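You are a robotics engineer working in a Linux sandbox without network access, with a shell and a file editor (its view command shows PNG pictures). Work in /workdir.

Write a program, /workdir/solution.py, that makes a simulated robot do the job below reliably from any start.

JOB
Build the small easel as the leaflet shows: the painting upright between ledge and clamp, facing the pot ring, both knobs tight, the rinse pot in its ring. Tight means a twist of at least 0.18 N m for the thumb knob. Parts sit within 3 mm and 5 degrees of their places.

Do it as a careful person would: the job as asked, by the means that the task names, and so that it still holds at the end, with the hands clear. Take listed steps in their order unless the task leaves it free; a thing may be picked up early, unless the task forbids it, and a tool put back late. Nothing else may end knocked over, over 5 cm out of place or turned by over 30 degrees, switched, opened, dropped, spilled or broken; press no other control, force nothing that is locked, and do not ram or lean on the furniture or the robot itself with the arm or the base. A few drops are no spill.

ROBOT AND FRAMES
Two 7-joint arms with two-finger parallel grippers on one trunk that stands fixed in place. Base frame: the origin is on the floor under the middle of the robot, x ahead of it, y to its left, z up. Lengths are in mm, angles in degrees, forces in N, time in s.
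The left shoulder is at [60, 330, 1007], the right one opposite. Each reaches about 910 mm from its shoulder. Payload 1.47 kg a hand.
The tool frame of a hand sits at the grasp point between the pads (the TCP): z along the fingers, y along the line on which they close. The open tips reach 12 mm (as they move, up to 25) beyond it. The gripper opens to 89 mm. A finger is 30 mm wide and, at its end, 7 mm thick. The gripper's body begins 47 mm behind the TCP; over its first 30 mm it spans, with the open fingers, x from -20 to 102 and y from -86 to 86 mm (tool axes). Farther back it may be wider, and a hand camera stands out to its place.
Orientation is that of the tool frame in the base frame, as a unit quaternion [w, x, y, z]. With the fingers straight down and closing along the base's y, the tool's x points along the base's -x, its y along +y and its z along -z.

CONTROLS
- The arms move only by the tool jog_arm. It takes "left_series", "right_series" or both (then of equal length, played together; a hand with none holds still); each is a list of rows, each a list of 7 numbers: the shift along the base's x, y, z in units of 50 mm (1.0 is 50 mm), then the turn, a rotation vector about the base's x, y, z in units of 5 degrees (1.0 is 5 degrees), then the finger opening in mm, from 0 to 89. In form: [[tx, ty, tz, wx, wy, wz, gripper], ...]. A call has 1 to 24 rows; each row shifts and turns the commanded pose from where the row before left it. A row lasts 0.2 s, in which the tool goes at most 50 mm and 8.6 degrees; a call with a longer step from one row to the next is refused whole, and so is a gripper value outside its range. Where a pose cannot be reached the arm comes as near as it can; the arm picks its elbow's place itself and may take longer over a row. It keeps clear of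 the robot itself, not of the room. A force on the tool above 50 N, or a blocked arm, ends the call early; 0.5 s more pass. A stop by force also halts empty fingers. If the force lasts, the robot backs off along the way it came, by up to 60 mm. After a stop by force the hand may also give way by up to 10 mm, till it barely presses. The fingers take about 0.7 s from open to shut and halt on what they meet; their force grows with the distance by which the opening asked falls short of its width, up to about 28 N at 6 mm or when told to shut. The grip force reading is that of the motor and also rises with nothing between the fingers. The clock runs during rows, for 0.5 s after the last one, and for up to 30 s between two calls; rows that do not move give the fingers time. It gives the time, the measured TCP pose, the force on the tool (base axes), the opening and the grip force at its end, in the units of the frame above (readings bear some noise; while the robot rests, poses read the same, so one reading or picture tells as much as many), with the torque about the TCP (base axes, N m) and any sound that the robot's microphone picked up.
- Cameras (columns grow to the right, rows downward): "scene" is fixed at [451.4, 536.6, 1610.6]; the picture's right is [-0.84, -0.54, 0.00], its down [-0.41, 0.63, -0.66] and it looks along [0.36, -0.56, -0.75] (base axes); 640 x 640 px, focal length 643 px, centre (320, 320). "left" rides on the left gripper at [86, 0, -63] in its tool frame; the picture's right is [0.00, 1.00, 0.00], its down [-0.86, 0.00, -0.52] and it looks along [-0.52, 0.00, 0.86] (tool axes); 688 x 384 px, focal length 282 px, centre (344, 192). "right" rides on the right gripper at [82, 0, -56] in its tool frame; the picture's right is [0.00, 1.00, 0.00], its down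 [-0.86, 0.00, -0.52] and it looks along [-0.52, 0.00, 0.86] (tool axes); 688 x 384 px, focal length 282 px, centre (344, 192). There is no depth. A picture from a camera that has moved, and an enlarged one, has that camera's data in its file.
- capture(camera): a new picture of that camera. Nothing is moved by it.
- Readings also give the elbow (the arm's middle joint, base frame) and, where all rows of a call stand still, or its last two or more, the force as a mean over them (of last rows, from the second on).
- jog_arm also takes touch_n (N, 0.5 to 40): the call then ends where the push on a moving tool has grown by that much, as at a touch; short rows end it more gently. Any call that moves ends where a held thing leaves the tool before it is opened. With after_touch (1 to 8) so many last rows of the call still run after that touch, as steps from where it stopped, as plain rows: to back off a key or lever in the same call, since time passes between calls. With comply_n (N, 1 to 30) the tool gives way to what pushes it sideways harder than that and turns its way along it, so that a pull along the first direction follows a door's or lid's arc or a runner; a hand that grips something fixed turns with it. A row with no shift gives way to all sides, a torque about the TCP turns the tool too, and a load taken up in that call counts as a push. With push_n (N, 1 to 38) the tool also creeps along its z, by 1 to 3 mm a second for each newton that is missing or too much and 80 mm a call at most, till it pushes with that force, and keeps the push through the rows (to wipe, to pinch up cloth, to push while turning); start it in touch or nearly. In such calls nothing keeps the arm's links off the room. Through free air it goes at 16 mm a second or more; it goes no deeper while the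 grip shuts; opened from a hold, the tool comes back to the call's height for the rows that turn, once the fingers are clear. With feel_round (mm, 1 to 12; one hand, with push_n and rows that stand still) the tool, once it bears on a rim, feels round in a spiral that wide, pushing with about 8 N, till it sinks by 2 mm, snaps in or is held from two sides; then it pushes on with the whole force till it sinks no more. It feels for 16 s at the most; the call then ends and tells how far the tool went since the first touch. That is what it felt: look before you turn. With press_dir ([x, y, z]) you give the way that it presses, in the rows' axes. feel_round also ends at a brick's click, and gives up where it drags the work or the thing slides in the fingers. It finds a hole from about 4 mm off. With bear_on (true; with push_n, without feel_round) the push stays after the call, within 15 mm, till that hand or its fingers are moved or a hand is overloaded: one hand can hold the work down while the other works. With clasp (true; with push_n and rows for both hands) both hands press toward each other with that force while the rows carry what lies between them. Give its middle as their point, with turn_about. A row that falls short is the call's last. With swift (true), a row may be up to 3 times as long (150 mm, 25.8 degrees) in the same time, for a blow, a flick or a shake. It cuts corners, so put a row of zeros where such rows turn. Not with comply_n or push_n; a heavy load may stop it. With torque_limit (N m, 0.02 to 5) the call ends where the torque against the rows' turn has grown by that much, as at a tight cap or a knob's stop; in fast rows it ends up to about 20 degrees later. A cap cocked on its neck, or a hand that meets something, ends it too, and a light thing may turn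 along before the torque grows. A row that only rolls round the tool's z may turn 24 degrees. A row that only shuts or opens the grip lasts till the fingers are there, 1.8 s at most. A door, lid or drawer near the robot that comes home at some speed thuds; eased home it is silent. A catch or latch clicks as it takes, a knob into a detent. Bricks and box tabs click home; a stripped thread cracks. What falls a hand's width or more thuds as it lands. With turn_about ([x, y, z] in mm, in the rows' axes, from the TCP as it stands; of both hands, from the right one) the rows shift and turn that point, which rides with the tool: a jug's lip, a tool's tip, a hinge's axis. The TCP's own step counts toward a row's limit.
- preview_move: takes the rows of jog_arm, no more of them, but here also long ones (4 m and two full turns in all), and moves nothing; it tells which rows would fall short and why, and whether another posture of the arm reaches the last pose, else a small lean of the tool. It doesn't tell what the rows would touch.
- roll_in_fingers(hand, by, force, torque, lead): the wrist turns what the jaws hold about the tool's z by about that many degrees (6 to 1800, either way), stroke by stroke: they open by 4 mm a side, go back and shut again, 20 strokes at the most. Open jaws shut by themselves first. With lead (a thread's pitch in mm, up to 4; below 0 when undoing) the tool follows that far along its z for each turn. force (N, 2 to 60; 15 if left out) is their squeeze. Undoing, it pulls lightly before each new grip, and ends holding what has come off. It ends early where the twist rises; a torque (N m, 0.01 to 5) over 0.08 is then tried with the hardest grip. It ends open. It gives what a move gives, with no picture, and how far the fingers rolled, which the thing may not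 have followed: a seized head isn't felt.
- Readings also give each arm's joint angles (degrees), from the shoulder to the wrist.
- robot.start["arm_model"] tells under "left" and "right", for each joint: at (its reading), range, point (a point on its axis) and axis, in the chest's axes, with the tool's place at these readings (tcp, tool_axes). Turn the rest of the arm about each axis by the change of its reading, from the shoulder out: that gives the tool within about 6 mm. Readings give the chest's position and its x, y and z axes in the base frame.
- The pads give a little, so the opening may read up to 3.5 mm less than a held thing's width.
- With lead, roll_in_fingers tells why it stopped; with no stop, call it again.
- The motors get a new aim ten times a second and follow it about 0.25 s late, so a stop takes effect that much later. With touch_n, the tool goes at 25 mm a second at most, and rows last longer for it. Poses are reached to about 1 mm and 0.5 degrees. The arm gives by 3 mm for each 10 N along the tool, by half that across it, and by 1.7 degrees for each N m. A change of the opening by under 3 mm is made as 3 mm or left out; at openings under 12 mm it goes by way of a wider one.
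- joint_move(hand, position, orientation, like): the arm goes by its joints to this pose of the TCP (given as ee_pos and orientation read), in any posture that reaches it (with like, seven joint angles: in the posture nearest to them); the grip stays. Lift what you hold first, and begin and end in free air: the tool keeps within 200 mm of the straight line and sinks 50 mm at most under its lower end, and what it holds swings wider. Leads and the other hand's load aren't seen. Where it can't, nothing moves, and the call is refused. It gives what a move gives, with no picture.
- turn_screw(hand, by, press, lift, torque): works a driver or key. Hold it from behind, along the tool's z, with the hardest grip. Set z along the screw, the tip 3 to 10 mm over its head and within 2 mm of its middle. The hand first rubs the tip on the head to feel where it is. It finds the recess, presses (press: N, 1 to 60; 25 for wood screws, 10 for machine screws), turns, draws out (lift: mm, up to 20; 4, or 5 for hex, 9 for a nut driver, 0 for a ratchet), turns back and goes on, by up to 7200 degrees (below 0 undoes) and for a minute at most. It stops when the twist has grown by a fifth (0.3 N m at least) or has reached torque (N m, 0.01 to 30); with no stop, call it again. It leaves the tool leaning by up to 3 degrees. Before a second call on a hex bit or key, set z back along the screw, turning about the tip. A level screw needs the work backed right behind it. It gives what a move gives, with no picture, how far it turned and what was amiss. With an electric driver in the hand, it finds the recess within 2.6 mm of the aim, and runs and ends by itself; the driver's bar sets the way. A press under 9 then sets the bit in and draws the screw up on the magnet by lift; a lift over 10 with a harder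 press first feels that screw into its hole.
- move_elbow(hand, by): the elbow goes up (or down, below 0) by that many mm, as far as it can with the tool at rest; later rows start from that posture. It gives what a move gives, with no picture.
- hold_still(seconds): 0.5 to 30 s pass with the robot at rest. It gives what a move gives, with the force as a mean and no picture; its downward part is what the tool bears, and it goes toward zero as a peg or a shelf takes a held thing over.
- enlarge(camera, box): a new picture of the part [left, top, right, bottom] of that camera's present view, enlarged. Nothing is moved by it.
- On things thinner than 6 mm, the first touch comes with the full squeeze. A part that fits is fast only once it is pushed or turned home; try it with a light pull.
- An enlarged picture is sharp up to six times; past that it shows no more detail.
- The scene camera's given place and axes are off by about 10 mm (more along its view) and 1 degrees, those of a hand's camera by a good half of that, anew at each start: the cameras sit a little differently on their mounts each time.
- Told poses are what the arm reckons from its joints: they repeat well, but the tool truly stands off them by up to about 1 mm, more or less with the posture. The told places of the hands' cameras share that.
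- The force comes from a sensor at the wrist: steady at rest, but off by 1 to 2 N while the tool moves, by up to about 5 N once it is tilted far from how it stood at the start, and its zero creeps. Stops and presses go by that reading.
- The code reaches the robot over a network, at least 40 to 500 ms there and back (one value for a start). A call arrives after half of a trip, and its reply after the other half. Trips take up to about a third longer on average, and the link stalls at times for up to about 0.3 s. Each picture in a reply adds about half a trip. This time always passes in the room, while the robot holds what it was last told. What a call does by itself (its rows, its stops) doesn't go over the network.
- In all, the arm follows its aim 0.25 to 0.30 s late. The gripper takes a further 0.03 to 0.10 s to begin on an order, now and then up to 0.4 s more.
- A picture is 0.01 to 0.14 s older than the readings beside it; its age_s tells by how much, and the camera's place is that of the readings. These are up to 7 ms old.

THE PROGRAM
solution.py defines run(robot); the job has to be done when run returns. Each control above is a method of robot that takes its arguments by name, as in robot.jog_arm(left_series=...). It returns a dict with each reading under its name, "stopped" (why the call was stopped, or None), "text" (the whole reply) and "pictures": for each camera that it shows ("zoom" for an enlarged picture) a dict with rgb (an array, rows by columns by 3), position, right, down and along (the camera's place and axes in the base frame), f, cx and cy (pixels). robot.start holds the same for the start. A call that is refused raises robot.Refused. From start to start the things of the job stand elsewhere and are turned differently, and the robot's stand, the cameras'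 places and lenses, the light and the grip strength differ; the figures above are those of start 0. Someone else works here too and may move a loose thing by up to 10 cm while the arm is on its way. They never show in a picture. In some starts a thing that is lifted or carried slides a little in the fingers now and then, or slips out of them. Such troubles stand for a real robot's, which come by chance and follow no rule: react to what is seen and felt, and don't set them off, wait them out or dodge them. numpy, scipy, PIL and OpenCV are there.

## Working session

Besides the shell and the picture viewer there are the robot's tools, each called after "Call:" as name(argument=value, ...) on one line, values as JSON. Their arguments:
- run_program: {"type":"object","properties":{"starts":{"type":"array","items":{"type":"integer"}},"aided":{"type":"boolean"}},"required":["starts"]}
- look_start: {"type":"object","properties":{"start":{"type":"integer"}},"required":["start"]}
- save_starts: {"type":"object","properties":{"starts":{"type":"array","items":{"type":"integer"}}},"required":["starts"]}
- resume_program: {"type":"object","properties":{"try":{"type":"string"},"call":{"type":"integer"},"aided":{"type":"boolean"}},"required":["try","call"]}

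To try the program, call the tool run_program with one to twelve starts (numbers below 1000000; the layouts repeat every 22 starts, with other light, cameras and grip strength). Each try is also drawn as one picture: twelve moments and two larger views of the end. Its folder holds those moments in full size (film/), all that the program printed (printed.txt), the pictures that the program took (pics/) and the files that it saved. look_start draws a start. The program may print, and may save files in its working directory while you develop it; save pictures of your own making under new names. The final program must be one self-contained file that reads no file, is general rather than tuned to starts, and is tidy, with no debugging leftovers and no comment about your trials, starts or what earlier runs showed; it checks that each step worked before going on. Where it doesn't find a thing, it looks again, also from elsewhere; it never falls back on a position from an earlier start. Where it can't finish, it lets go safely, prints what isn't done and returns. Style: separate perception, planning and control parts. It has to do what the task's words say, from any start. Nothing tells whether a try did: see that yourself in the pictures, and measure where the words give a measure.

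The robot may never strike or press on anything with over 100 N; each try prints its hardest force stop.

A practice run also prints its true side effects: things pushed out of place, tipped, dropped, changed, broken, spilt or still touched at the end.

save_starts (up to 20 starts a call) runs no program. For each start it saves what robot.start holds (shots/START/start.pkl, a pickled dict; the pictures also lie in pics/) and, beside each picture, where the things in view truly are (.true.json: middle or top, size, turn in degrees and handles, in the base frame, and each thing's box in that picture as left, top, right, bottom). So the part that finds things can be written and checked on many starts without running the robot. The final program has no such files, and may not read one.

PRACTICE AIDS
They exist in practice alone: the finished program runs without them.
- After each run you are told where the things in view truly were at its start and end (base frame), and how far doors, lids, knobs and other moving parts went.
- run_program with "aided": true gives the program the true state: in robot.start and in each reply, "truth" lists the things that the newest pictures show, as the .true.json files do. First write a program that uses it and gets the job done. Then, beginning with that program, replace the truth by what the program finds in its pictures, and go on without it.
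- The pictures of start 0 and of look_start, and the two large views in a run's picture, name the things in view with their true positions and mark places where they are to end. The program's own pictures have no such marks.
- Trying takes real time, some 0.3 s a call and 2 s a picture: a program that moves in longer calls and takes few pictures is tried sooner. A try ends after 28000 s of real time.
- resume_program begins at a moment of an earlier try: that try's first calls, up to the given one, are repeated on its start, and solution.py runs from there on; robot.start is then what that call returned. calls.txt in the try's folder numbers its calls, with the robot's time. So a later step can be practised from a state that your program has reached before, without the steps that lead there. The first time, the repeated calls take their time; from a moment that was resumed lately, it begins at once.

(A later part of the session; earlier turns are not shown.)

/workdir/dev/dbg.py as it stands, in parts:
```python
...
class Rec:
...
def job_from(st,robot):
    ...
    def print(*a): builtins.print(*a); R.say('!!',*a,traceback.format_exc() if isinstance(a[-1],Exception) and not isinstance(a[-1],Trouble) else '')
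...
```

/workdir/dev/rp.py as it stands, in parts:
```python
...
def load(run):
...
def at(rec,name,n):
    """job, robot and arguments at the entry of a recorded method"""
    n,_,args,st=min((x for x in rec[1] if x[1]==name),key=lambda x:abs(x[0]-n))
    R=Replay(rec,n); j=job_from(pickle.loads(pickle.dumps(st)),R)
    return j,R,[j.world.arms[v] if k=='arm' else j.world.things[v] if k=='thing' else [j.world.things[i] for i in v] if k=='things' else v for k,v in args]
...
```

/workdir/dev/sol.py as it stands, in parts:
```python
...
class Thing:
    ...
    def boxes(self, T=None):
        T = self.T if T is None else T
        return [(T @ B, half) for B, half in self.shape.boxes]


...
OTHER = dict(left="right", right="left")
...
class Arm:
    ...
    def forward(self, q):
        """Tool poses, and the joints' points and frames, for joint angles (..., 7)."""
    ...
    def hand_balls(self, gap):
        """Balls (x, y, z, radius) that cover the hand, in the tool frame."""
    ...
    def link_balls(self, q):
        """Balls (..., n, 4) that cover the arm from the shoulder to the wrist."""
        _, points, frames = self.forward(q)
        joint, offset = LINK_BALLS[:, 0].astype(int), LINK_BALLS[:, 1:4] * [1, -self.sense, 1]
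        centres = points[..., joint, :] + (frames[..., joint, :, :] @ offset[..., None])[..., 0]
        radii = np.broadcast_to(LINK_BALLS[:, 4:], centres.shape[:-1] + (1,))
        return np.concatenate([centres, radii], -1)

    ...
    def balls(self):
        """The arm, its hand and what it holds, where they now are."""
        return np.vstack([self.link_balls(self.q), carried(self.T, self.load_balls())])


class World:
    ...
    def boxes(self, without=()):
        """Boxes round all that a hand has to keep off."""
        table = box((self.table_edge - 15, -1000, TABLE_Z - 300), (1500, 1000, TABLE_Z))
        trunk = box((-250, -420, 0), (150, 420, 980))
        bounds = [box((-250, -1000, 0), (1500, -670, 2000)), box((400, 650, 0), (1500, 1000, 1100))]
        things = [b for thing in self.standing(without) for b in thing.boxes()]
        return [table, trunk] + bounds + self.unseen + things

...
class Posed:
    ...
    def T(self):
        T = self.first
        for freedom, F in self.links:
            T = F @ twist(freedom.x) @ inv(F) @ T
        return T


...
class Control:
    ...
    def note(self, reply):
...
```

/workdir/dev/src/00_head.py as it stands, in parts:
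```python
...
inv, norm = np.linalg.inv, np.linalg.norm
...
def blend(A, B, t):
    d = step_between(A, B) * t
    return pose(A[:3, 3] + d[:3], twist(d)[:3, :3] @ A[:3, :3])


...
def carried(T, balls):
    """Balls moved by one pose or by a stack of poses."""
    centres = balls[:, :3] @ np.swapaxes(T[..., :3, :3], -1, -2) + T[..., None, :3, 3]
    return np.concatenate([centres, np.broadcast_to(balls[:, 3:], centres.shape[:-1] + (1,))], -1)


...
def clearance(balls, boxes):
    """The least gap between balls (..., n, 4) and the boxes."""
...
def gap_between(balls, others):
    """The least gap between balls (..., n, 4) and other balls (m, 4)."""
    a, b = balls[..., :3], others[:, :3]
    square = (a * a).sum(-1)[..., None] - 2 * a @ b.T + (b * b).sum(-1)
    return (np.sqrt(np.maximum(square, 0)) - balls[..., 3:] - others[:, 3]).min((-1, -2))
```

```bash
cd /workdir/dev; export OMP_NUM_THREADS=1 OPENBLAS_NUM_THREADS=1; cat > t21.py <<'E'
from rp import *
import re
rows=[]
for run in ['018_start1','018_start3','018_start5','018_start12','021_start20','021_start21','021_start23','021_start25']:
    calls,states,paths=load(run)
    n=0; items=[]
    for l in open(f'/workdir/runs/{run}/log.txt'):
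        m=re.match(r'\s+(\d+) ',l)
        if m: n=int(m.group(1))
        m=re.match(r'\s+REFUSED joint_move \[(.*?)\] \[(.*?)\]',l)
        if m: items.append((n,np.array(m.group(1).split(),float),np.array(m.group(2).split(),float),True))
    for k,(name,a,d) in calls.items():
        if name=='joint_move': items.append((k-1,np.array(a['like']),np.array(a['position']),False))
    for n,q,p,ref in sorted(items,key=lambda x:x[0]):
        st=[s for s in states if s[0]<=n][-1][3]
        try: j=job_from(pickle.loads(pickle.dumps(st)),None)
        except Exception as e: continue
        k=n
        while 'left_ee_pos' not in calls[k][2]: k-=1
        for a in j.world.arms.values(): a.held=None
        j.control.note(calls[k][2])
        arm=min(j.world.arms.values(),key=lambda a:norm(a.forward(q)[0][:3,3]-p)); other=j.world.arms[OTHER[arm.name]]
        held=calls[k][2][arm.name+'_finger_force']>5 and arm.gap>5
        t=np.linspace(0,1,30)[:,None]; Q=arm.q+(q-arm.q)*t; T=arm.forward(Q)[0]; P=T[:,:3,3]
        hand=carried(T,arm.hand_balls(arm.gap)); links=arm.link_balls(Q); B=np.concatenate([links,hand],1)
        go=gap_between(B[:,3:],other.balls())
        hb=arm.hand_balls(arm.gap); own=np.array([gap_between(hand[i][hb[:,2]>-190],links[i][:13]) for i in range(30)])
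        room=clearance(B[:,3:],j.world.boxes(without=[x for x in j.world.things if held and x.kind in ('base','pot') and not x.mounted]))
        up=T[:,:3,:3]@T[0,2,:3]; tilt=np.degrees(np.arccos(np.clip(up[:,2],-1,1)))
        dev=norm(P-P[0]-(P[-1]-P[0])*t,axis=1).max(); sink=min(P[0,2],P[-1,2])-P[:,2].min()
        rows.append(dict(ref=ref,run=run,n=n,arm=arm.name[0],gap=round(arm.gap),held=held,q0=arm.q.round().astype(int).tolist(),q=q.round().astype(int).tolist(),other=go.min(),own=own.min(),room=room.min(),tilt=tilt.max(),tilt_end=tilt[-1],dev=dev,sink=sink,
           got=None if ref else np.abs(np.array(calls[n+1][2][arm.name+'_joint angles'])-q).max(),dt=None if ref else calls[n+1][2]['time']-calls[k][2]['time']))
pickle.dump(rows,open('/tmp/ref.pkl','wb'))
E
python3 t21.py; cat > t22.py <<'E'
import pickle,numpy as np
rows=pickle.load(open('/tmp/ref.pkl','rb'))
def show(r): print('REF' if r['ref'] else 'ok ',r['run'][4:],r['n'],r['arm'],r['gap'],r['q0'],r['q'],' '.join('%s %.0f'%(k,r[k]) for k in('other','own','room','tilt','tilt_end','dev','sink')))
for r in rows:
    if r['held'] and r['gap'] in(40,45,47) and r['run'] in('021_start25','021_start21'): show(r)
E
python3 t22.py | awk 'NR%2==0 || /^ok/' | cut -c1-190
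```

```text
ok  start21 34 l 40 [16, 61, 11, 55, 42, 56, -80] [31, 54, -4, 56, 46, 39, -48] other 308 own 22 room 29 tilt 2 tilt_end 0 dev 10 sink 0
REF start21 35 l 40 [31, 54, -3, 56, 44, 38, -47] [54, 65, 8, 49, 122, -64, -68] other 150 own 24 room 55 tilt 25 tilt_end 0 dev 142 sink 0
REF start21 35 l 40 [31, 54, -3, 56, 44, 38, -47] [48, 39, 13, 62, 86, -26, -40] other 121 own 27 room 135 tilt 45 tilt_end 45 dev 68 sink 0
REF start21 35 l 40 [31, 54, -3, 56, 44, 38, -47] [54, 50, 8, 39, 122, -39, -68] other 89 own 24 room 116 tilt 42 tilt_end 40 dev 124 sink 0
ok  start21 35 l 40 [31, 54, -3, 56, 44, 38, -47] [25, 47, 6, 49, 77, 13, -32] other 302 own 27 room 135 tilt 49 tilt_end 49 dev 24 sink 0
REF start21 36 l 40 [24, 47, 8, 49, 75, 12, -32] [54, 50, 8, 39, 122, -39, -68] other 89 own 24 room 116 tilt 14 tilt_end 14 dev 48 sink 0
ok  start21 36 l 40 [24, 47, 8, 49, 75, 12, -32] [37, 57, 19, 53, 87, 7, -28] other 154 own 28 room 117 tilt 28 tilt_end 28 dev 17 sink 0
REF start21 37 l 40 [36, 58, 22, 54, 86, 6, -28] [36, 44, 15, 87, 98, -27, -72] other 163 own 23 room 80 tilt 60 tilt_end 60 dev 26 sink 0
ok  start21 37 l 40 [36, 58, 22, 54, 86, 6, -28] [38, 55, 17, 55, 78, 7, -16] other 153 own 26 room 116 tilt 0 tilt_end 0 dev 0 sink 0
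REF start21 38 l 40 [38, 55, 17, 55, 79, 7, -17] [36, 44, 15, 87, 98, -27, -72] other 153 own 23 room 80 tilt 60 tilt_end 60 dev 28 sink 0
ok  start21 38 l 40 [38, 55, 17, 55, 79, 7, -17] [30, 46, 27, 67, 93, 4, -35] other 151 own 26 room 122 tilt 0 tilt_end 0 dev 4 sink 0
REF start21 39 l 40 [31, 46, 27, 67, 94, 3, -37] [36, 44, 15, 87, 98, -27, -72] other 150 own 23 room 80 tilt 60 tilt_end 60 dev 25 sink 0
ok  start21 39 l 40 [31, 46, 27, 67, 94, 3, -37] [50, 53, -18, 65, 8, 14, 60] other 150 own 20 room 114 tilt 33 tilt_end 33 dev 12 sink 0
ok  start21 40 l 40 [50, 53, -18, 66, 9, 14, 60] [55, 41, -11, 90, -57, 37, 115] other 182 own 20 room 80 tilt 28 tilt_end 28 dev 27 sink 0
ok  start21 54 r 40 [27, 33, -2, 94, -13, 48, 12] [32, 27, -4, 103, -13, 44, 12] other 331 own 22 room 28 tilt 0 tilt_end 0 dev 1 sink 0
ok  start25 32 r 40 [12, 57, 0, 52, 24, 79, 93] [23, 47, 9, 67, -14, 90, 10] other 75 own 20 room 12 tilt 6 tilt_end 1 dev 16 sink 10
ok  start25 377 l 45 [5, 44, 0, 77, -2, 52, 15] [34, 20, -1, 114, -5, 39, 35] other 256 own 20 room 30 tilt 0 tilt_end 0 dev 28 sink 0
ok  start25 394 r 45 [32, 52, 29, 68, 131, -58, 75] [32, 22, 29, 83, 131, -43, 75] other 64 own 20 room 51 tilt 27 tilt_end 27 dev 13 sink 0
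REF start25 395 r 45 [32, 22, 30, 83, 131, -43, 75] [17, 22, -5, 80, 31, 44, 102] other 84 own 20 room 61 tilt 39 tilt_end 36 dev 157 sink 0
ok  start25 395 r 45 [32, 22, 30, 83, 131, -43, 75] [31, 27, 35, 62, 135, -57, 63] other 95 own 20 room 85 tilt 1 tilt_end 0 dev 4 sink 0
REF start25 396 r 45 [31, 27, 36, 62, 135, -57, 63] [36, 41, -31, 81, 48, 2, 94] other 98 own 20 room 27 tilt 64 tilt_end 64 dev 94 sink 0
REF start25 396 r 45 [31, 27, 36, 62, 135, -57, 63] [5, 14, -3, 82, 67, 32, 126] other 107 own 20 room 125 tilt 39 tilt_end 25 dev 128 sink 0
REF start25 396 r 45 [31, 27, 36, 62, 135, -57, 63] [12, 47, 1, 64, 58, 20, 61] other 91 own 20 room 35 tilt 57 tilt_end 57 dev 121 sink 0
REF start25 397 r 45 [31, 27, 36, 62, 135, -57, 63] [10, 23, -7, 91, 30, 26, 72] other 169 own 20 room 83 tilt 63 tilt_end 61 dev 172 sink 0
REF start25 397 r 45 [31, 27, 36, 62, 135, -57, 63] [22, 32, 8, 77, 28, 22, 103] other 169 own 20 room 68 tilt 48 tilt_end 44 dev 150 sink 0
ok  start25 397 r 45 [31, 27, 36, 62, 135, -57, 63] [28, 11, -2, 84, 127, -51, 81] other 169 own 20 room 85 tilt 13 tilt_end 13 dev 32 sink 0
REF start25 398 r 45 [29, 11, -2, 84, 128, -51, 80] [17, 22, -5, 80, 31, 44, 102] other 362 own 20 room 116 tilt 37 tilt_end 37 dev 161 sink 0
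ok  start25 398 r 45 [29, 11, -2, 84, 128, -51, 80] [23, 5, -7, 94, 141, -36, 58] other 362 own 20 room 127 tilt 5 tilt_end 5 dev 2 sink 0
REF start25 399 r 45 [18, 5, -2, 94, 140, -36, 58] [17, 37, -5, 90, 31, 44, 102] other 441 own 20 room 19 tilt 34 tilt_end 34 dev 170 sink 0
ok  start25 399 r 45 [18, 5, -2, 94, 140, -36, 58] [5, 13, -5, 109, 127, -43, 49] other 441 own 20 room 126 tilt 38 tilt_end 38 dev 17 sink 0
REF start25 400 r 45 [4, 12, -4, 109, 127, -43, 49] [24, 18, -39, 92, 92, 43, 65] other 493 own 20 room 121 tilt 33 tilt_end 33 dev 81 sink 0
REF start25 400 r 45 [4, 12, -4, 109, 127, -43, 49] [28, 2, -8, 95, 114, 52, 56] other 337 own 20 room 128 tilt 65 tilt_end 65 dev 152 sink 0
ok  start25 400 r 45 [4, 12, -4, 109, 127, -43, 49] [-2, 11, -1, 86, 141, -59, 24] other 503 own 20 room 124 tilt 1 tilt_end 0 dev 7 sink 0
ok  start25 401 r 45 [-2, 11, 0, 86, 141, -59, 24] [58, 29, 0, 89, 87, -22, 32] other 149 own 20 room 33 tilt 34 tilt_end 34 dev 143 sink 0
REF start25 402 r 45 [57, 29, 2, 88, 88, -23, 31] [63, 77, -79, 44, 62, 111, -30] other 145 own 21 room 21 tilt 61 tilt_end 61 dev 137 sink 0
REF start25 402 r 45 [57, 29, 2, 88, 88, -23, 31] [74, 41, -42, 74, 58, 54, 32] other 68 own 20 room 74 tilt 33 tilt_end 33 dev 56 sink 0
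REF start25 403 r 45 [57, 29, 2, 88, 88, -23, 31] [63, 62, -79, 34, 62, 111, -30] other 120 own 21 room 66 tilt 65 tilt_end 65 dev 139 sink 0
REF start25 403 r 45 [57, 29, 2, 88, 88, -23, 31] [63, 47, -79, 34, 62, 111, -30] other 141 own 21 room 70 tilt 68 tilt_end 68 dev 143 sink 0
REF start25 403 r 45 [57, 29, 2, 88, 88, -23, 31] [62, 66, -66, 45, 59, 99, -18] other 140 own 21 room 55 tilt 59 tilt_end 59 dev 118 sink 0
REF start25 403 r 45 [57, 29, 2, 88, 88, -23, 31] [67, 50, -43, 59, 59, 67, 30] other 76 own 21 room 72 tilt 37 tilt_end 37 dev 72 sink 0
REF start25 403 r 45 [57, 29, 2, 88, 88, -23, 31] [55, 65, -44, 45, 34, 102, -15] other 109 own 21 room 46 tilt 61 tilt_end 61 dev 150 sink 0
REF start25 403 r 45 [57, 29, 2, 88, 88, -23, 31] [55, 50, -44, 35, 34, 102, -15] other 68 own 21 room 74 tilt 65 tilt_end 65 dev 145 sink 0
REF start25 403 r 45 [57, 29, 2, 88, 88, -23, 31] [60, 42, -26, 66, 48, 49, 42] other 84 own 20 room 74 tilt 30 tilt_end 30 dev 63 sink 0
REF start25 403 r 45 [57, 29, 2, 88, 88, -23, 31] [57, 28, -27, 87, 43, 57, 22] other 118 own 21 room 45 tilt 38 tilt_end 38 dev 76 sink 0
REF start25 404 r 45 [57, 29, 2, 88, 88, -23, 31] [57, 53, -58, 44, 55, 94, 2] other 141 own 21 room 44 tilt 57 tilt_end 57 dev 113 sink 0
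REF start25 404 r 45 [57, 29, 2, 88, 88, -23, 31] [64, 40, -41, 80, 44, 76, 5] other 118 own 21 room 39 tilt 48 tilt_end 48 dev 98 sink 0
REF start25 404 r 45 [57, 29, 2, 88, 88, -23, 31] [55, 31, -26, 80, 50, 46, 35] other 136 own 20 room 71 tilt 27 tilt_end 27 dev 56 sink 0
REF start25 404 r 45 [57, 29, 2, 88, 88, -23, 31] [60, 41, -44, 65, 39, 94, 2] other 103 own 21 room 28 tilt 52 tilt_end 52 dev 124 sink 0
REF start25 404 r 45 [57, 29, 2, 88, 88, -23, 31] [36, 39, -7, 66, 32, 67, 12] other 114 own 21 room 24 tilt 41 tilt_end 41 dev 102 sink 0
REF start25 404 r 45 [57, 29, 2, 88, 88, -23, 31] [42, 49, -10, 54, 40, 53, 30] other 114 own 21 room 73 tilt 32 tilt_end 32 dev 80 sink 0
REF start25 404 r 45 [57, 29, 2, 88, 88, -23, 31] [32, 50, -5, 37, 27, 84, 18] other 88 own 21 room 44 tilt 43 tilt_end 43 dev 139 sink 0
ok  start25 404 r 45 [57, 29, 2, 88, 88, -23, 31] [48, 12, -10, 104, 69, -1, 40] other 148 own 20 room 58 tilt 2 tilt_end 2 dev 15 sink 0
REF start25 405 r 45 [49, 12, -11, 104, 72, -1, 38] [44, 54, -4, 56, -7, 91, -25] other 137 own 20 room 64 tilt 61 tilt_end 61 dev 144 sink 0
ok  start25 405 r 45 [49, 12, -11, 104, 72, -1, 38] [34, 50, 10, 67, 7, 61, 6] other 148 own 20 room 24 tilt 52 tilt_end 52 dev 93 sink 0
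ok  start25 406 r 45 [34, 50, 11, 68, 6, 61, 6] [44, 54, -4, 56, -7, 91, -25] other 169 own 23 room 23 tilt 27 tilt_end 27 dev 12 sink 11
ok  start25 445 r 45 [54, 40, -15, 83, -4, 65, -61] [54, 24, -15, 73, -4, 65, -61] other 78 own 25 room 58 tilt 25 tilt_end 25 dev 13 sink 0
ok  start25 446 r 45 [53, 24, -13, 73, -5, 66, -60] [24, 22, 5, 73, -11, 41, 54] other 172 own 20 room 82 tilt 60 tilt_end 60 dev 13 sink 0
ok  start25 447 r 45 [24, 22, 5, 73, -10, 41, 54] [9, 44, 6, 77, 12, 58, 95] other 187 own 20 room 24 tilt 56 tilt_end 56 dev 29 sink 0
```

```bash
cd /workdir/dev; export OMP_NUM_THREADS=1 OPENBLAS_NUM_THREADS=1; cat > t22.py <<'E'
import pickle,numpy as np
rows=pickle.load(open('/tmp/ref.pkl','rb'))
def show(r): print('REF' if r['ref'] else 'ok ',r['run'][4:],r['n'],r['arm'],r['gap'],'H' if r['held'] else '-',r['q0'],r['q'],' '.join('%s %.0f'%(k,r[k]) for k in('other','room','tilt','dev','sink')))
seen={}
for r in rows:
    if r['ref'] and not (r['held'] and r['gap'] in(40,45,47) and r['run'] in('021_start25','021_start21')):
        k=(r['run'],r['n']); seen[k]=seen.get(k,0)+1
        if seen[k]<3: show(r)
print(len(rows))
ok=[r for r in rows if not r['ref']]
print('got',np.percentile([r['got'] for r in ok],[50,90,99,100]))
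print('held & J6 sign change, accepted')
for r in ok:
    if r['held'] and min(r['q0'][5],r['q'][5])<15: show(r)
print('big dev')
for r in ok:
    if r['held'] and r['dev']>100: show(r)
E
python3 t22.py | cut -c1-170
```

```text
REF start1 11 l 15 - [66, 34, -9, 82, -49, 68, 135] [15, 32, -6, 88, -129, -44, 98] other 136 room 13 tilt 24 dev 165 sink 0
REF start3 143 l 28 H [10, 8, 14, 110, 67, 35, 89] [22, 15, 19, 107, 117, -26, 78] other 217 room -14 tilt 9 dev 58 sink 0
REF start3 144 l 28 H [20, 8, 7, 116, 111, 6, 80] [54, 43, 4, 96, 114, -49, 122] other 193 room 46 tilt 19 dev 31 sink 0
REF start3 151 l 43 - [71, 4, 4, 78, -5, 85, 104] [96, 19, -17, 99, -58, 85, 118] other 38 room 95 tilt 64 dev 37 sink 0
REF start3 152 l 43 - [97, 11, -7, 108, -48, 98, 115] [96, 19, -17, 99, -58, 85, 118] other 46 room 37 tilt 14 dev 4 sink 0
REF start3 153 l 43 - [94, 6, -9, 106, -60, 93, 116] [96, 19, -17, 99, -58, 85, 118] other 46 room 95 tilt 0 dev 1 sink 0
REF start3 154 l 43 - [90, 9, -12, 88, -65, 100, 131] [96, 19, -17, 99, -58, 85, 118] other 40 room 95 tilt 27 dev 10 sink 0
REF start3 155 l 43 - [90, 4, -10, 88, -59, 110, 118] [96, 19, -17, 99, -58, 85, 118] other 41 room 95 tilt 12 dev 13 sink 0
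REF start3 156 l 43 - [88, -10, -10, 89, -57, 84, 117] [96, 19, -17, 99, -58, 85, 118] other 40 room 95 tilt 40 dev 25 sink 0
REF start3 251 l 28 H [52, -14, 0, 127, -50, 80, 142] [-12, 13, 4, 114, -115, -48, 102] other 194 room 96 tilt 10 dev 154 sink 0
REF start3 252 l 28 H [10, -13, -4, 115, -104, 20, 98] [-12, 13, 4, 114, -115, -48, 102] other 418 room 175 tilt 48 dev 56 sink 0
REF start3 252 l 28 H [10, -13, -4, 115, -104, 20, 98] [0, 6, -9, 112, -94, -22, 90] other 418 room 219 tilt 24 dev 18 sink 0
REF start3 253 l 28 H [12, -3, -7, 103, -106, -1, 106] [-12, 13, 4, 114, -115, -48, 102] other 418 room 169 tilt 40 dev 40 sink 0
REF start3 264 l 28 H [-14, 8, -5, 118, -108, -27, 117] [39, -8, -13, 134, -24, 5, -8] other 64 room 71 tilt 45 dev 69 sink 0
REF start3 265 l 28 H [-6, 0, 4, 115, -84, -23, 98] [39, -8, -13, 134, -24, 5, -8] other 64 room 71 tilt 49 dev 39 sink 0
REF start3 266 l 28 H [20, -5, 3, 110, -66, -17, 83] [39, -8, -13, 134, -24, 5, -8] other 46 room 71 tilt 55 dev 28 sink 0
REF start3 272 l 28 H [39, -8, -13, 134, -25, 5, -6] [62, 20, -33, 127, -83, 3, -75] other 189 room -18 tilt 83 dev 20 sink 0
REF start3 273 l 28 H [40, 3, -12, 137, -36, 14, -27] [62, 20, -33, 127, -83, 3, -75] other 231 room 54 tilt 51 dev 10 sink 0
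REF start3 273 l 28 H [40, 3, -12, 137, -36, 14, -27] [59, 13, -29, 131, -68, 7, -93] other 231 room 54 tilt 51 dev 4 sink 0
REF start3 274 l 28 H [42, 10, -6, 124, -39, 22, -48] [62, 20, -33, 127, -83, 3, -75] other 182 room 32 tilt 38 dev 14 sink 0
REF start3 306 l 28 H [52, -15, 0, 128, -50, 80, 142] [-12, 13, 4, 114, -115, -48, 102] other 208 room 95 tilt 9 dev 153 sink 0
REF start3 306 l 28 H [52, -15, 0, 128, -50, 80, 142] [6, -1, -16, 131, -94, -34, 115] other 208 room 143 tilt 15 dev 100 sink 0
REF start3 307 l 28 H [20, 3, -6, 124, -76, -6, 126] [-12, 13, 4, 114, -115, -48, 102] other 372 room 74 tilt 19 dev 27 sink 0
REF start3 307 l 28 H [20, 3, -6, 124, -76, -6, 126] [0, 11, -1, 114, -111, -40, 112] other 372 room 73 tilt 16 dev 21 sink 0
REF start3 318 l 28 H [-12, 8, -7, 118, -108, -27, 117] [39, -8, -13, 134, -24, 5, -8] other 64 room 71 tilt 45 dev 69 sink 0
REF start3 318 l 28 H [-12, 8, -7, 118, -108, -27, 117] [11, 6, -1, 119, -37, -9, 50] other 157 room 131 tilt 17 dev 34 sink 0
REF start3 321 l 28 H [-12, 8, -7, 118, -108, -27, 117] [-25, 27, 38, 121, -41, 3, 126] other 354 room -20 tilt 53 dev 40 sink 0
REF start3 321 l 28 H [-12, 8, -7, 118, -108, -27, 117] [-42, 35, 66, 116, -31, 18, 135] other 303 room -20 tilt 72 dev 65 sink 16
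REF start3 323 l 28 H [-15, 18, 24, 131, -102, -16, 101] [-42, 50, 66, 126, -31, 18, 135] other 444 room 33 tilt 70 dev 39 sink 22
REF start3 323 l 28 H [-15, 18, 24, 131, -102, -16, 101] [-44, 44, 48, 122, -44, -2, 118] other 490 room 19 tilt 55 dev 20 sink 0
REF start12 88 r 16 H [6, 34, 0, 93, 0, 52, 7] [-8, 30, 9, 100, 62, 98, -133] other 141 room 36 tilt 79 dev 63 sink 4
REF start12 395 l 31 - [90, 23, -19, 85, -74, 93, 117] [87, 34, -16, 96, -72, 87, 138] other 69 room 25 tilt 0 dev 9 sink 0
REF start12 396 l 31 - [86, 19, -14, 86, -73, 87, 138] [87, 34, -16, 96, -72, 87, 138] other 69 room 25 tilt 25 dev 10 sink 0
REF start12 397 l 31 - [81, 28, -1, 83, -75, 96, 138] [87, 34, -16, 96, -72, 87, 138] other 57 room 25 tilt 16 dev 8 sink 0
REF start12 398 l 31 - [84, 21, -9, 103, -76, 92, 135] [87, 34, -16, 96, -72, 87, 138] other 69 room 25 tilt 2 dev 1 sink 0
REF start12 399 l 31 - [84, 19, -12, 86, -73, 112, 138] [87, 34, -16, 96, -72, 87, 138] other 69 room 25 tilt 20 dev 16 sink 0
REF start12 400 l 31 - [93, 24, -12, 66, -81, 100, 125] [87, 34, -16, 96, -72, 87, 138] other 59 room 25 tilt 25 dev 32 sink 0
REF start12 401 l 31 - [93, 24, -12, 67, -81, 100, 125] [87, 34, -16, 96, -72, 87, 138] other 59 room 25 tilt 24 dev 32 sink 0
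REF start12 402 l 31 - [87, 25, -15, 91, -75, 91, 124] [87, 34, -16, 96, -72, 87, 138] other 69 room 25 tilt 0 dev 4 sink 0
REF start12 403 l 31 - [86, 20, -14, 85, -73, 87, 138] [87, 34, -16, 96, -72, 87, 138] other 69 room 25 tilt 25 dev 10 sink 0
REF start12 404 l 31 - [88, 19, -17, 86, -72, 111, 138] [87, 34, -16, 96, -72, 87, 138] other 69 room 25 tilt 20 dev 16 sink 0
REF start12 404 l 31 - [88, 19, -17, 86, -72, 111, 138] [87, 33, -18, 94, -81, 74, 116] other 78 room 50 tilt 38 dev 19 sink 0
REF start12 405 l 31 - [85, 22, -14, 76, -77, 96, 108] [87, 34, -16, 96, -72, 87, 138] other 69 room 25 tilt 0 dev 19 sink 0
REF start20 36 l 40 H [29, 40, 18, 45, -1, 45, 81] [30, 32, 20, 102, -69, 43, -60] other 152 room 64 tilt 87 dev 41 sink 0
REF start20 36 l 40 H [29, 40, 18, 45, -1, 45, 81] [34, 39, 9, 83, -46, 68, -48] other 194 room 50 tilt 77 dev 57 sink 0
REF start20 37 l 40 H [25, 27, 19, 63, 3, 39, 80] [30, 32, 20, 102, -69, 43, -60] other 155 room 64 tilt 86 dev 37 sink 0
REF start20 37 l 40 H [25, 27, 19, 63, 3, 39, 80] [30, 17, 20, 92, -69, 43, -60] other 122 room 206 tilt 103 dev 21 sink 0
REF start20 57 r 16 H [6, 33, 0, 95, 0, 52, 16] [-6, 51, 18, 67, 62, 92, -117] other 224 room 39 tilt 79 dev 63 sink 3
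REF start20 84 l 16 H [10, 9, 0, 114, 47, 65, -112] [8, 25, 13, 132, 129, 82, 15] other 186 room 50 tilt 143 dev 59 sink 0
REF start20 84 l 16 H [10, 9, 0, 114, 47, 65, -112] [8, 10, 13, 122, 129, 82, 15] other 255 room 28 tilt 149 dev 55 sink 0
REF start20 237 l 66 - [-44, 9, 40, 127, 82, 76, -132] [-18, -62, 79, 130, -11, 33, 40] other 62 room 75 tilt 65 dev 52 sink 27
REF start20 238 l 66 - [-30, -23, 49, 117, 77, 64, -73] [-18, -62, 79, 130, -11, 33, 40] other 62 room 75 tilt 51 dev 49 sink 0
REF start20 239 l 66 - [-26, -45, 71, 122, 10, 20, 5] [-18, -62, 79, 130, -11, 33, 40] other 43 room 75 tilt 13 dev 16 sink 0
REF start21 73 l 16 H [23, 37, 1, 88, -1, 55, 13] [41, 35, 15, 99, -104, 87, 144] other 148 room 33 tilt 90 dev 95 sink 8
REF start21 103 r 16 H [5, 32, -3, 96, 2, 51, 5] [-7, 40, 7, 87, 61, 102, -131] other 158 room 34 tilt 79 dev 63 sink 9
REF start21 103 r 16 H [5, 32, -3, 96, 2, 51, 5] [2, 26, -2, 100, 67, 101, -128] other 155 room 41 tilt 77 dev 60 sink 1
REF start21 292 r 40 - [6, 13, -13, 104, 78, 81, -75] [-38, 49, 29, 65, 51, 105, -112] other 51 room 55 tilt 41 dev 48 sink 9
REF start21 292 r 40 - [6, 13, -13, 104, 78, 81, -75] [-27, 37, 12, 73, 67, 98, -88] other 52 room 93 tilt 17 dev 20 sink 5
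REF start25 289 l 42 - [38, 26, 26, 58, -31, 69, -31] [58, 31, 26, 89, -81, 97, 80] other 50 room 76 tilt 44 dev 45 sink 0
REF start25 290 l 42 - [36, 26, 32, 67, -76, 95, 28] [58, 31, 26, 89, -81, 97, 80] other 52 room 72 tilt 24 dev 17 sink 0
REF start25 291 l 42 - [50, 36, 30, 74, -73, 116, 42] [58, 31, 26, 89, -81, 97, 80] other 52 room 47 tilt 36 dev 6 sink 0
REF start25 341 l 42 - [12, 19, 33, 77, -6, 77, -112] [-41, -54, 79, 103, -14, 54, 32] other 111 room 56 tilt 65 dev 151 sink 0
REF start25 342 l 42 - [-23, -44, 75, 100, -14, 56, 7] [-38, -60, 88, 105, -12, 58, 44] other 48 room 95 tilt 19 dev 11 sink 0
REF start25 342 l 42 - [-23, -44, 75, 100, -14, 56, 7] [-42, -56, 80, 113, -13, 43, 35] other 99 room 80 tilt 17 dev 11 sink 0
REF start25 343 l 42 - [-52, -52, 87, 90, -3, 64, 25] [-51, -66, 97, 95, -9, 57, 48] other 60 room 51 tilt 13 dev 6 sink 0
REF start25 344 l 42 - [-52, -67, 88, 105, -3, 64, 26] [-51, -66, 97, 95, -9, 57, 48] other 61 room 35 tilt 17 dev 6 sink 0
REF start25 344 l 42 - [-52, -67, 88, 105, -3, 64, 26] [-50, -67, 87, 94, -3, 77, 26] other 75 room 42 tilt 0 dev 2 sink 0
REF start25 345 l 42 - [-63, -67, 94, 80, -3, 66, 34] [-51, -66, 97, 95, -9, 57, 48] other 61 room 51 tilt 6 dev 2 sink 0
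REF start25 349 l 42 - [-63, -67, 94, 80, -3, 66, 34] [-44, -59, 81, 96, -9, 66, 29] other 55 room 58 tilt 1 dev 10 sink 0
1070
got [  0.99421651   3.59463216   8.37012892 186.15263662]
held & J6 sign change, accepted
ok  start3 143 l 28 H [10, 8, 14, 110, 67, 35, 89] [26, 8, 0, 117, 112, 6, 80] other 217 room -15 tilt 14 dev 25 sink 0
ok  start3 144 l 28 H [20, 8, 7, 116, 111, 6, 80] [35, 12, 10, 112, 115, -33, 98] other 257 room 58 tilt 12 dev 10 sink 2
ok  start3 145 l 28 H [34, 11, 11, 113, 113, -32, 100] [53, 43, 4, 96, 114, -49, 122] other 194 room 46 tilt 9 dev 10 sink 0
ok  start3 146 l 28 H [52, 30, 3, 104, 108, -47, 123] [51, 34, 6, 114, 96, -39, 130] other 205 room -2 tilt 7 dev 4 sink 0
ok  start3 213 l 28 H [61, -18, -3, 134, -59, 46, 60] [30, -19, -33, 138, 30, 12, -17] other 260 room 65 tilt 45 dev 72 sink 28
ok  start3 217 l 28 H [30, -19, -34, 138, 30, 12, -18] [-13, 43, 13, 69, 50, 70, -102] other 493 room 169 tilt 24 dev 30 sink 2
ok  start3 222 l 28 H [-13, 43, 12, 69, 50, 71, -103] [50, 20, -23, 139, -29, -17, -150] other 271 room -7 tilt 92 dev 104 sink 0
ok  start3 236 l 28 H [21, 20, 21, 137, 39, -18, 146] [15, 0, 8, 115, 56, 38, 99] other 165 room 29 tilt 13 dev 36 sink 0
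ok  start3 252 l 28 H [10, -13, -4, 115, -104, 20, 98] [6, -3, -1, 103, -107, -2, 108] other 417 room 256 tilt 10 dev 5 sink 0
ok  start3 253 l 28 H [12, -3, -7, 103, -106, -1, 106] [-12, -2, 4, 104, -115, -23, 102] other 418 room 256 tilt 13 dev 5 sink 0
ok  start3 254 l 28 H [6, -2, -14, 104, -116, -22, 103] [-12, 13, 4, 114, -115, -48, 102] other 450 room 179 tilt 37 dev 24 sink 0
ok  start3 259 l 28 H [-11, 13, 3, 115, -114, -48, 102] [-15, 8, -4, 118, -108, -27, 117] other 195 room 131 tilt 1 dev 10 sink 3
ok  start3 264 l 28 H [-14, 8, -5, 118, -108, -27, 117] [-2, 0, 0, 114, -85, -23, 99] other 199 room 131 tilt 21 dev 13 sink 0
ok  start3 265 l 28 H [-6, 0, 4, 115, -84, -23, 98] [21, -5, 2, 110, -65, -17, 81] other 89 room 195 tilt 14 dev 16 sink 0
ok  start3 266 l 28 H [20, -5, 3, 110, -66, -17, 83] [34, -11, -13, 124, -67, 11, 46] other 71 room 141 tilt 45 dev 11 sink 0
ok  start3 267 l 28 H [31, -11, -10, 124, -66, 11, 46] [39, -8, -13, 133, -23, 5, -8] other 64 room 71 tilt 14 dev 6 sink 0
ok  start3 272 l 28 H [39, -8, -13, 134, -25, 5, -6] [53, 4, -25, 137, -35, 14, -27] other 212 room -12 tilt 35 dev 9 sink 0
ok  start3 273 l 28 H [40, 3, -12, 137, -36, 14, -27] [47, 10, -12, 124, -37, 22, -50] other 182 room 32 tilt 17 dev 2 sink 0
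ok  start3 274 l 28 H [42, 10, -6, 124, -39, 22, -48] [59, 13, -29, 131, -68, 7, -93] other 182 room 32 tilt 38 dev 7 sink 0
ok  start3 275 l 28 H [56, 12, -25, 131, -68, 8, -93] [62, 20, -33, 127, -83, 3, -75] other 251 room 60 tilt 0 dev 2 sink 0
ok  start3 290 l 28 H [52, 28, 0, 118, 100, -23, 113] [25, 17, -16, 109, 82, 28, 108] other 211 room 34 tilt 23 dev 39 sink 0
ok  start3 306 l 28 H [52, -15, 0, 128, -50, 80, 142] [9, 3, 5, 124, -77, -5, 126] other 208 room 73 tilt 19 dev 47 sink 0
ok  start3 307 l 28 H [20, 3, -6, 124, -76, -6, 126] [6, 10, 1, 120, -83, -26, 119] other 372 room 67 tilt 3 dev 4 sink 0
ok  start3 308 l 28 H [6, 10, 1, 120, -82, -26, 119] [-12, 13, 4, 114, -115, -48, 102] other 392 room 67 tilt 22 dev 12 sink 0
ok  start3 313 l 28 H [-9, 13, 1, 114, -115, -48, 102] [-15, 8, -4, 118, -108, -27, 117] other 195 room 131 tilt 1 dev 11 sink 2
ok  start3 322 l 28 H [-12, 8, -7, 118, -108, -27, 117] [-16, 18, 25, 129, -109, -15, 108] other 491 room -10 tilt 14 dev 22 sink 0
ok  start3 323 l 28 H [-15, 18, 24, 131, -102, -16, 101] [-31, 19, 55, 129, -80, 9, 106] other 400 room 65 tilt 4 dev 9 sink 0
ok  start3 324 l 28 H [-28, 18, 52, 129, -78, 7, 104] [-42, 50, 66, 126, -31, 18, 135] other 400 room 54 tilt 71 dev 17 sink 0
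ok  start5 160 l 52 H [21, 15, -2, 132, -63, 12, -98] [21, 0, -2, 122, -63, 12, -98] other 247 room 39 tilt 25 dev 14 sink 0
ok  start5 161 l 52 H [20, 0, -1, 122, -63, 12, -98] [55, 11, -2, 94, -31, 64, -82] other 126 room 33 tilt 23 dev 44 sink 0
ok  start12 183 r 10 H [14, 45, -8, 68, -44, 59, -87] [31, -16, -8, 143, -53, 10, -137] other 287 room 24 tilt 12 dev 58 sink 0
ok  start21 35 l 40 H [31, 54, -3, 56, 44, 38, -47] [25, 47, 6, 49, 77, 13, -32] other 302 room 135 tilt 49 dev 24 sink 0
ok  start21 36 l 40 H [24, 47, 8, 49, 75, 12, -32] [37, 57, 19, 53, 87, 7, -28] other 154 room 117 tilt 28 dev 17 sink 0
ok  start21 37 l 40 H [36, 58, 22, 54, 86, 6, -28] [38, 55, 17, 55, 78, 7, -16] other 153 room 116 tilt 0 dev 0 sink 0
ok  start21 38 l 40 H [38, 55, 17, 55, 79, 7, -17] [30, 46, 27, 67, 93, 4, -35] other 151 room 122 tilt 0 dev 4 sink 0
ok  start21 39 l 40 H [31, 46, 27, 67, 94, 3, -37] [50, 53, -18, 65, 8, 14, 60] other 150 room 114 tilt 33 dev 12 sink 0
ok  start21 40 l 40 H [50, 53, -18, 66, 9, 14, 60] [55, 41, -11, 90, -57, 37, 115] other 182 room 80 tilt 28 dev 27 sink 0
ok  start21 176 l 52 H [22, 18, -5, 129, -24, 12, -140] [34, 14, -5, 89, -37, 59, -100] other 199 room 35 tilt 18 dev 31 sink 0
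ok  start25 151 l 52 H [47, 17, -30, 138, -20, -2, -145] [43, -2, -31, 117, -16, 17, -132] other 297 room 38 tilt 27 dev 25 sink 0
ok  start25 394 r 45 H [32, 52, 29, 68, 131, -58, 75] [32, 22, 29, 83, 131, -43, 75] other 64 room 51 tilt 27 dev 13 sink 0
ok  start25 395 r 45 H [32, 22, 30, 83, 131, -43, 75] [31, 27, 35, 62, 135, -57, 63] other 95 room 85 tilt 1 dev 4 sink 0
ok  start25 397 r 45 H [31, 27, 36, 62, 135, -57, 63] [28, 11, -2, 84, 127, -51, 81] other 169 room 85 tilt 13 dev 32 sink 0
ok  start25 398 r 45 H [29, 11, -2, 84, 128, -51, 80] [23, 5, -7, 94, 141, -36, 58] other 362 room 127 tilt 5 dev 2 sink 0
ok  start25 399 r 45 H [18, 5, -2, 94, 140, -36, 58] [5, 13, -5, 109, 127, -43, 49] other 441 room 126 tilt 38 dev 17 sink 0
ok  start25 400 r 45 H [4, 12, -4, 109, 127, -43, 49] [-2, 11, -1, 86, 141, -59, 24] other 503 room 124 tilt 1 dev 7 sink 0
ok  start25 401 r 45 H [-2, 11, 0, 86, 141, -59, 24] [58, 29, 0, 89, 87, -22, 32] other 149 room 33 tilt 34 dev 143 sink 0
ok  start25 404 r 45 H [57, 29, 2, 88, 88, -23, 31] [48, 12, -10, 104, 69, -1, 40] other 148 room 58 tilt 2 dev 15 sink 0
ok  start25 405 r 45 H [49, 12, -11, 104, 72, -1, 38] [34, 50, 10, 67, 7, 61, 6] other 148 room 24 tilt 52 dev 93 sink 0
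big dev
ok  start3 222 l 28 H [-13, 43, 12, 69, 50, 71, -103] [50, 20, -23, 139, -29, -17, -150] other 271 room -7 tilt 92 dev 104 sink 0
ok  start25 401 r 45 H [-2, 11, 0, 86, 141, -59, 24] [58, 29, 0, 89, 87, -22, 32] other 149 room 33 tilt 34 dev 143 sink 0
```

```bash
cd /workdir/dev; export OMP_NUM_THREADS=1 OPENBLAS_NUM_THREADS=1; cat > t23.py <<'E'
from rp import *
rows=pickle.load(open('/tmp/ref.pkl','rb'))
rec=load('021_start20'); j,R,_=at(rec,'mount',50); arms={'l':j.world.arms['left'],'r':j.world.arms['right']}
out=[]
for r in rows:
    if not r['held']: continue
    arm=arms[r['arm']]; q0,q=np.array(r['q0'],float),np.array(r['q'],float); t=np.linspace(0,1,21); T=arm.forward(q0+(q-q0)*t[:,None])[0]
    S=np.array([blend(T[0],T[-1],x) for x in t])
    D=np.degrees(np.arccos(np.clip((np.einsum('aij,bij->ab',T[:,:3,:3],S[:,:3,:3])-1)/2,-1,1)))
    zang=np.degrees(np.arccos(np.clip((T[:,:3,2]*S[:,:3,2]).sum(1),-1,1)))
    lean=np.degrees(np.arccos(-T[:,2,2])); 
    upT=T[:,2,:3]; upS=S[:,2,:3]; updev=np.degrees(np.arccos(np.clip((upT*upS).sum(1),-1,1)))
    f=dict(same_t=np.diag(D).max(),geo=D.min(1).max(),zdev=zang.max(),updev=updev.max(),over=lean.max()-max(lean[0],lean[-1]),under=min(lean[0],lean[-1])-lean.min(),leanmax=lean.max(),dlean=abs(lean[0]-lean[-1]),ang=D[0,-1],tilt=r['tilt'],dev=r['dev'],dq=np.abs(q-q0).max(),dq6=abs(q-q0)[5],dq5=abs(q-q0)[4],dq4=abs(q-q0)[3],min6=min(q[5],q0[5]),
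           dist=norm(T[0,:3,3]-T[-1,:3,3]),path=norm(np.diff(T[:,:3,3],axis=0),axis=1).sum(),pathr=norm(np.diff(T[:,:3,3],axis=0),axis=1).sum()/max(30,norm(T[0,:3,3]-T[-1,:3,3])))
    out.append((r['ref'],f,r))
y=np.array([o[0] for o in out]); print(len(y),y.sum())
for k in out[0][1]:
    v=np.array([o[1][k] for o in out]); best=min((min(((v>c)!=y).sum(),((v<c)!=y).sum()),c) for c in np.unique(v))
    print('%-8s err %3d at %.1f   ref pct'%(k,*best),np.percentile(v[y],[0,10,50,100]),'ok pct',np.percentile(v[~y],[0,50,90,99,100]))
pickle.dump(out,open('/tmp/feat.pkl','wb'))
e=[r for r in rows if not r['held']]
print('other, empty, ok',np.percentile([r['other'] for r in e if not r['ref']],[0,1,2,5,10,25]))
E
python3 t23.py
```

```text
340 118
same_t   err  60 at 8.6   ref pct [  1.3   4.   10.8 179.5] ok pct [ 0.   1.9  8.6 28.3 31.4]
geo      err  60 at 8.6   ref pct [  1.3   4.   10.4 106.5] ok pct [ 0.   1.7  8.6 27.6 30.4]
zdev     err  61 at 7.8   ref pct [ 1.2  3.5  9.5 45.3] ok pct [ 0.   1.4  8.3 27.3 30.6]
updev    err  60 at 7.0   ref pct [  1.3   3.5  10.1 137.7] ok pct [ 0.   1.5  8.2 23.9 27.6]
over     err  58 at 0.0   ref pct [nan nan nan nan] ok pct [nan nan nan nan nan]
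under    err 116 at 11.2   ref pct [nan nan nan nan] ok pct [nan nan nan nan nan]
leanmax  err  79 at 65.1   ref pct [nan nan nan nan] ok pct [nan nan nan nan nan]
dlean    err  94 at 24.9   ref pct [nan nan nan nan] ok pct [nan nan nan nan nan]
ang      err  84 at 55.6   ref pct [ 18.8  42.9  74.9 173.7] ok pct [  0.1  30.5 107.9 137.7 146.7]
tilt     err  83 at 29.6   ref pct [  8.9  19.   47.8 149.1] ok pct [  0.   11.2  59.   91.9 107. ]
dev      err  61 at 61.1   ref pct [  3.9  20.9  68.7 175.4] ok pct [  0.2  17.   51.5  91.3 142.9]
dq       err  75 at 64.0   ref pct [ 35.   49.4  87.5 156. ] ok pct [  5.   35.5  85.  120.  137. ]
dq6      err  58 at 49.0   ref pct [  2.   17.   62.5 134. ] ok pct [ 0.  14.  44.  83.5 88. ]
dq5      err  68 at 23.0   ref pct [  3.   21.1  49.5 109. ] ok pct [ 0.   9.  54.9 88.4 98. ]
dq4      err 113 at 37.0   ref pct [ 0.  3. 15. 57.] ok pct [ 0.   9.  27.9 64.8 75. ]
min6     err  46 at -5.0   ref pct [-64. -57. -23.  65.] ok pct [-59.   47.   84.8 101.  107. ]
dist     err 118 at 9.4   ref pct [ 58.3  94.5 229.2 644.1] ok pct [  9.4 204.4 412.6 510.8 691.9]
path     err 113 at 457.5   ref pct [ 59.7 126.8 288.8 736. ] ok pct [ 12.2 213.  424.2 533.1 757.2]
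pathr    err  50 at 1.1   ref pct [1.  1.  1.2 3.4] ok pct [0.4 1.  1.1 1.2 1.2]
other, empty, ok [ 16.3  32.3  36.5  48.9  60.9 114.8]/workdir/dev/t23.py:11: RuntimeWarning: invalid value encountered in arccos
  lean=np.degrees(np.arccos(-T[:,2,2]));
```

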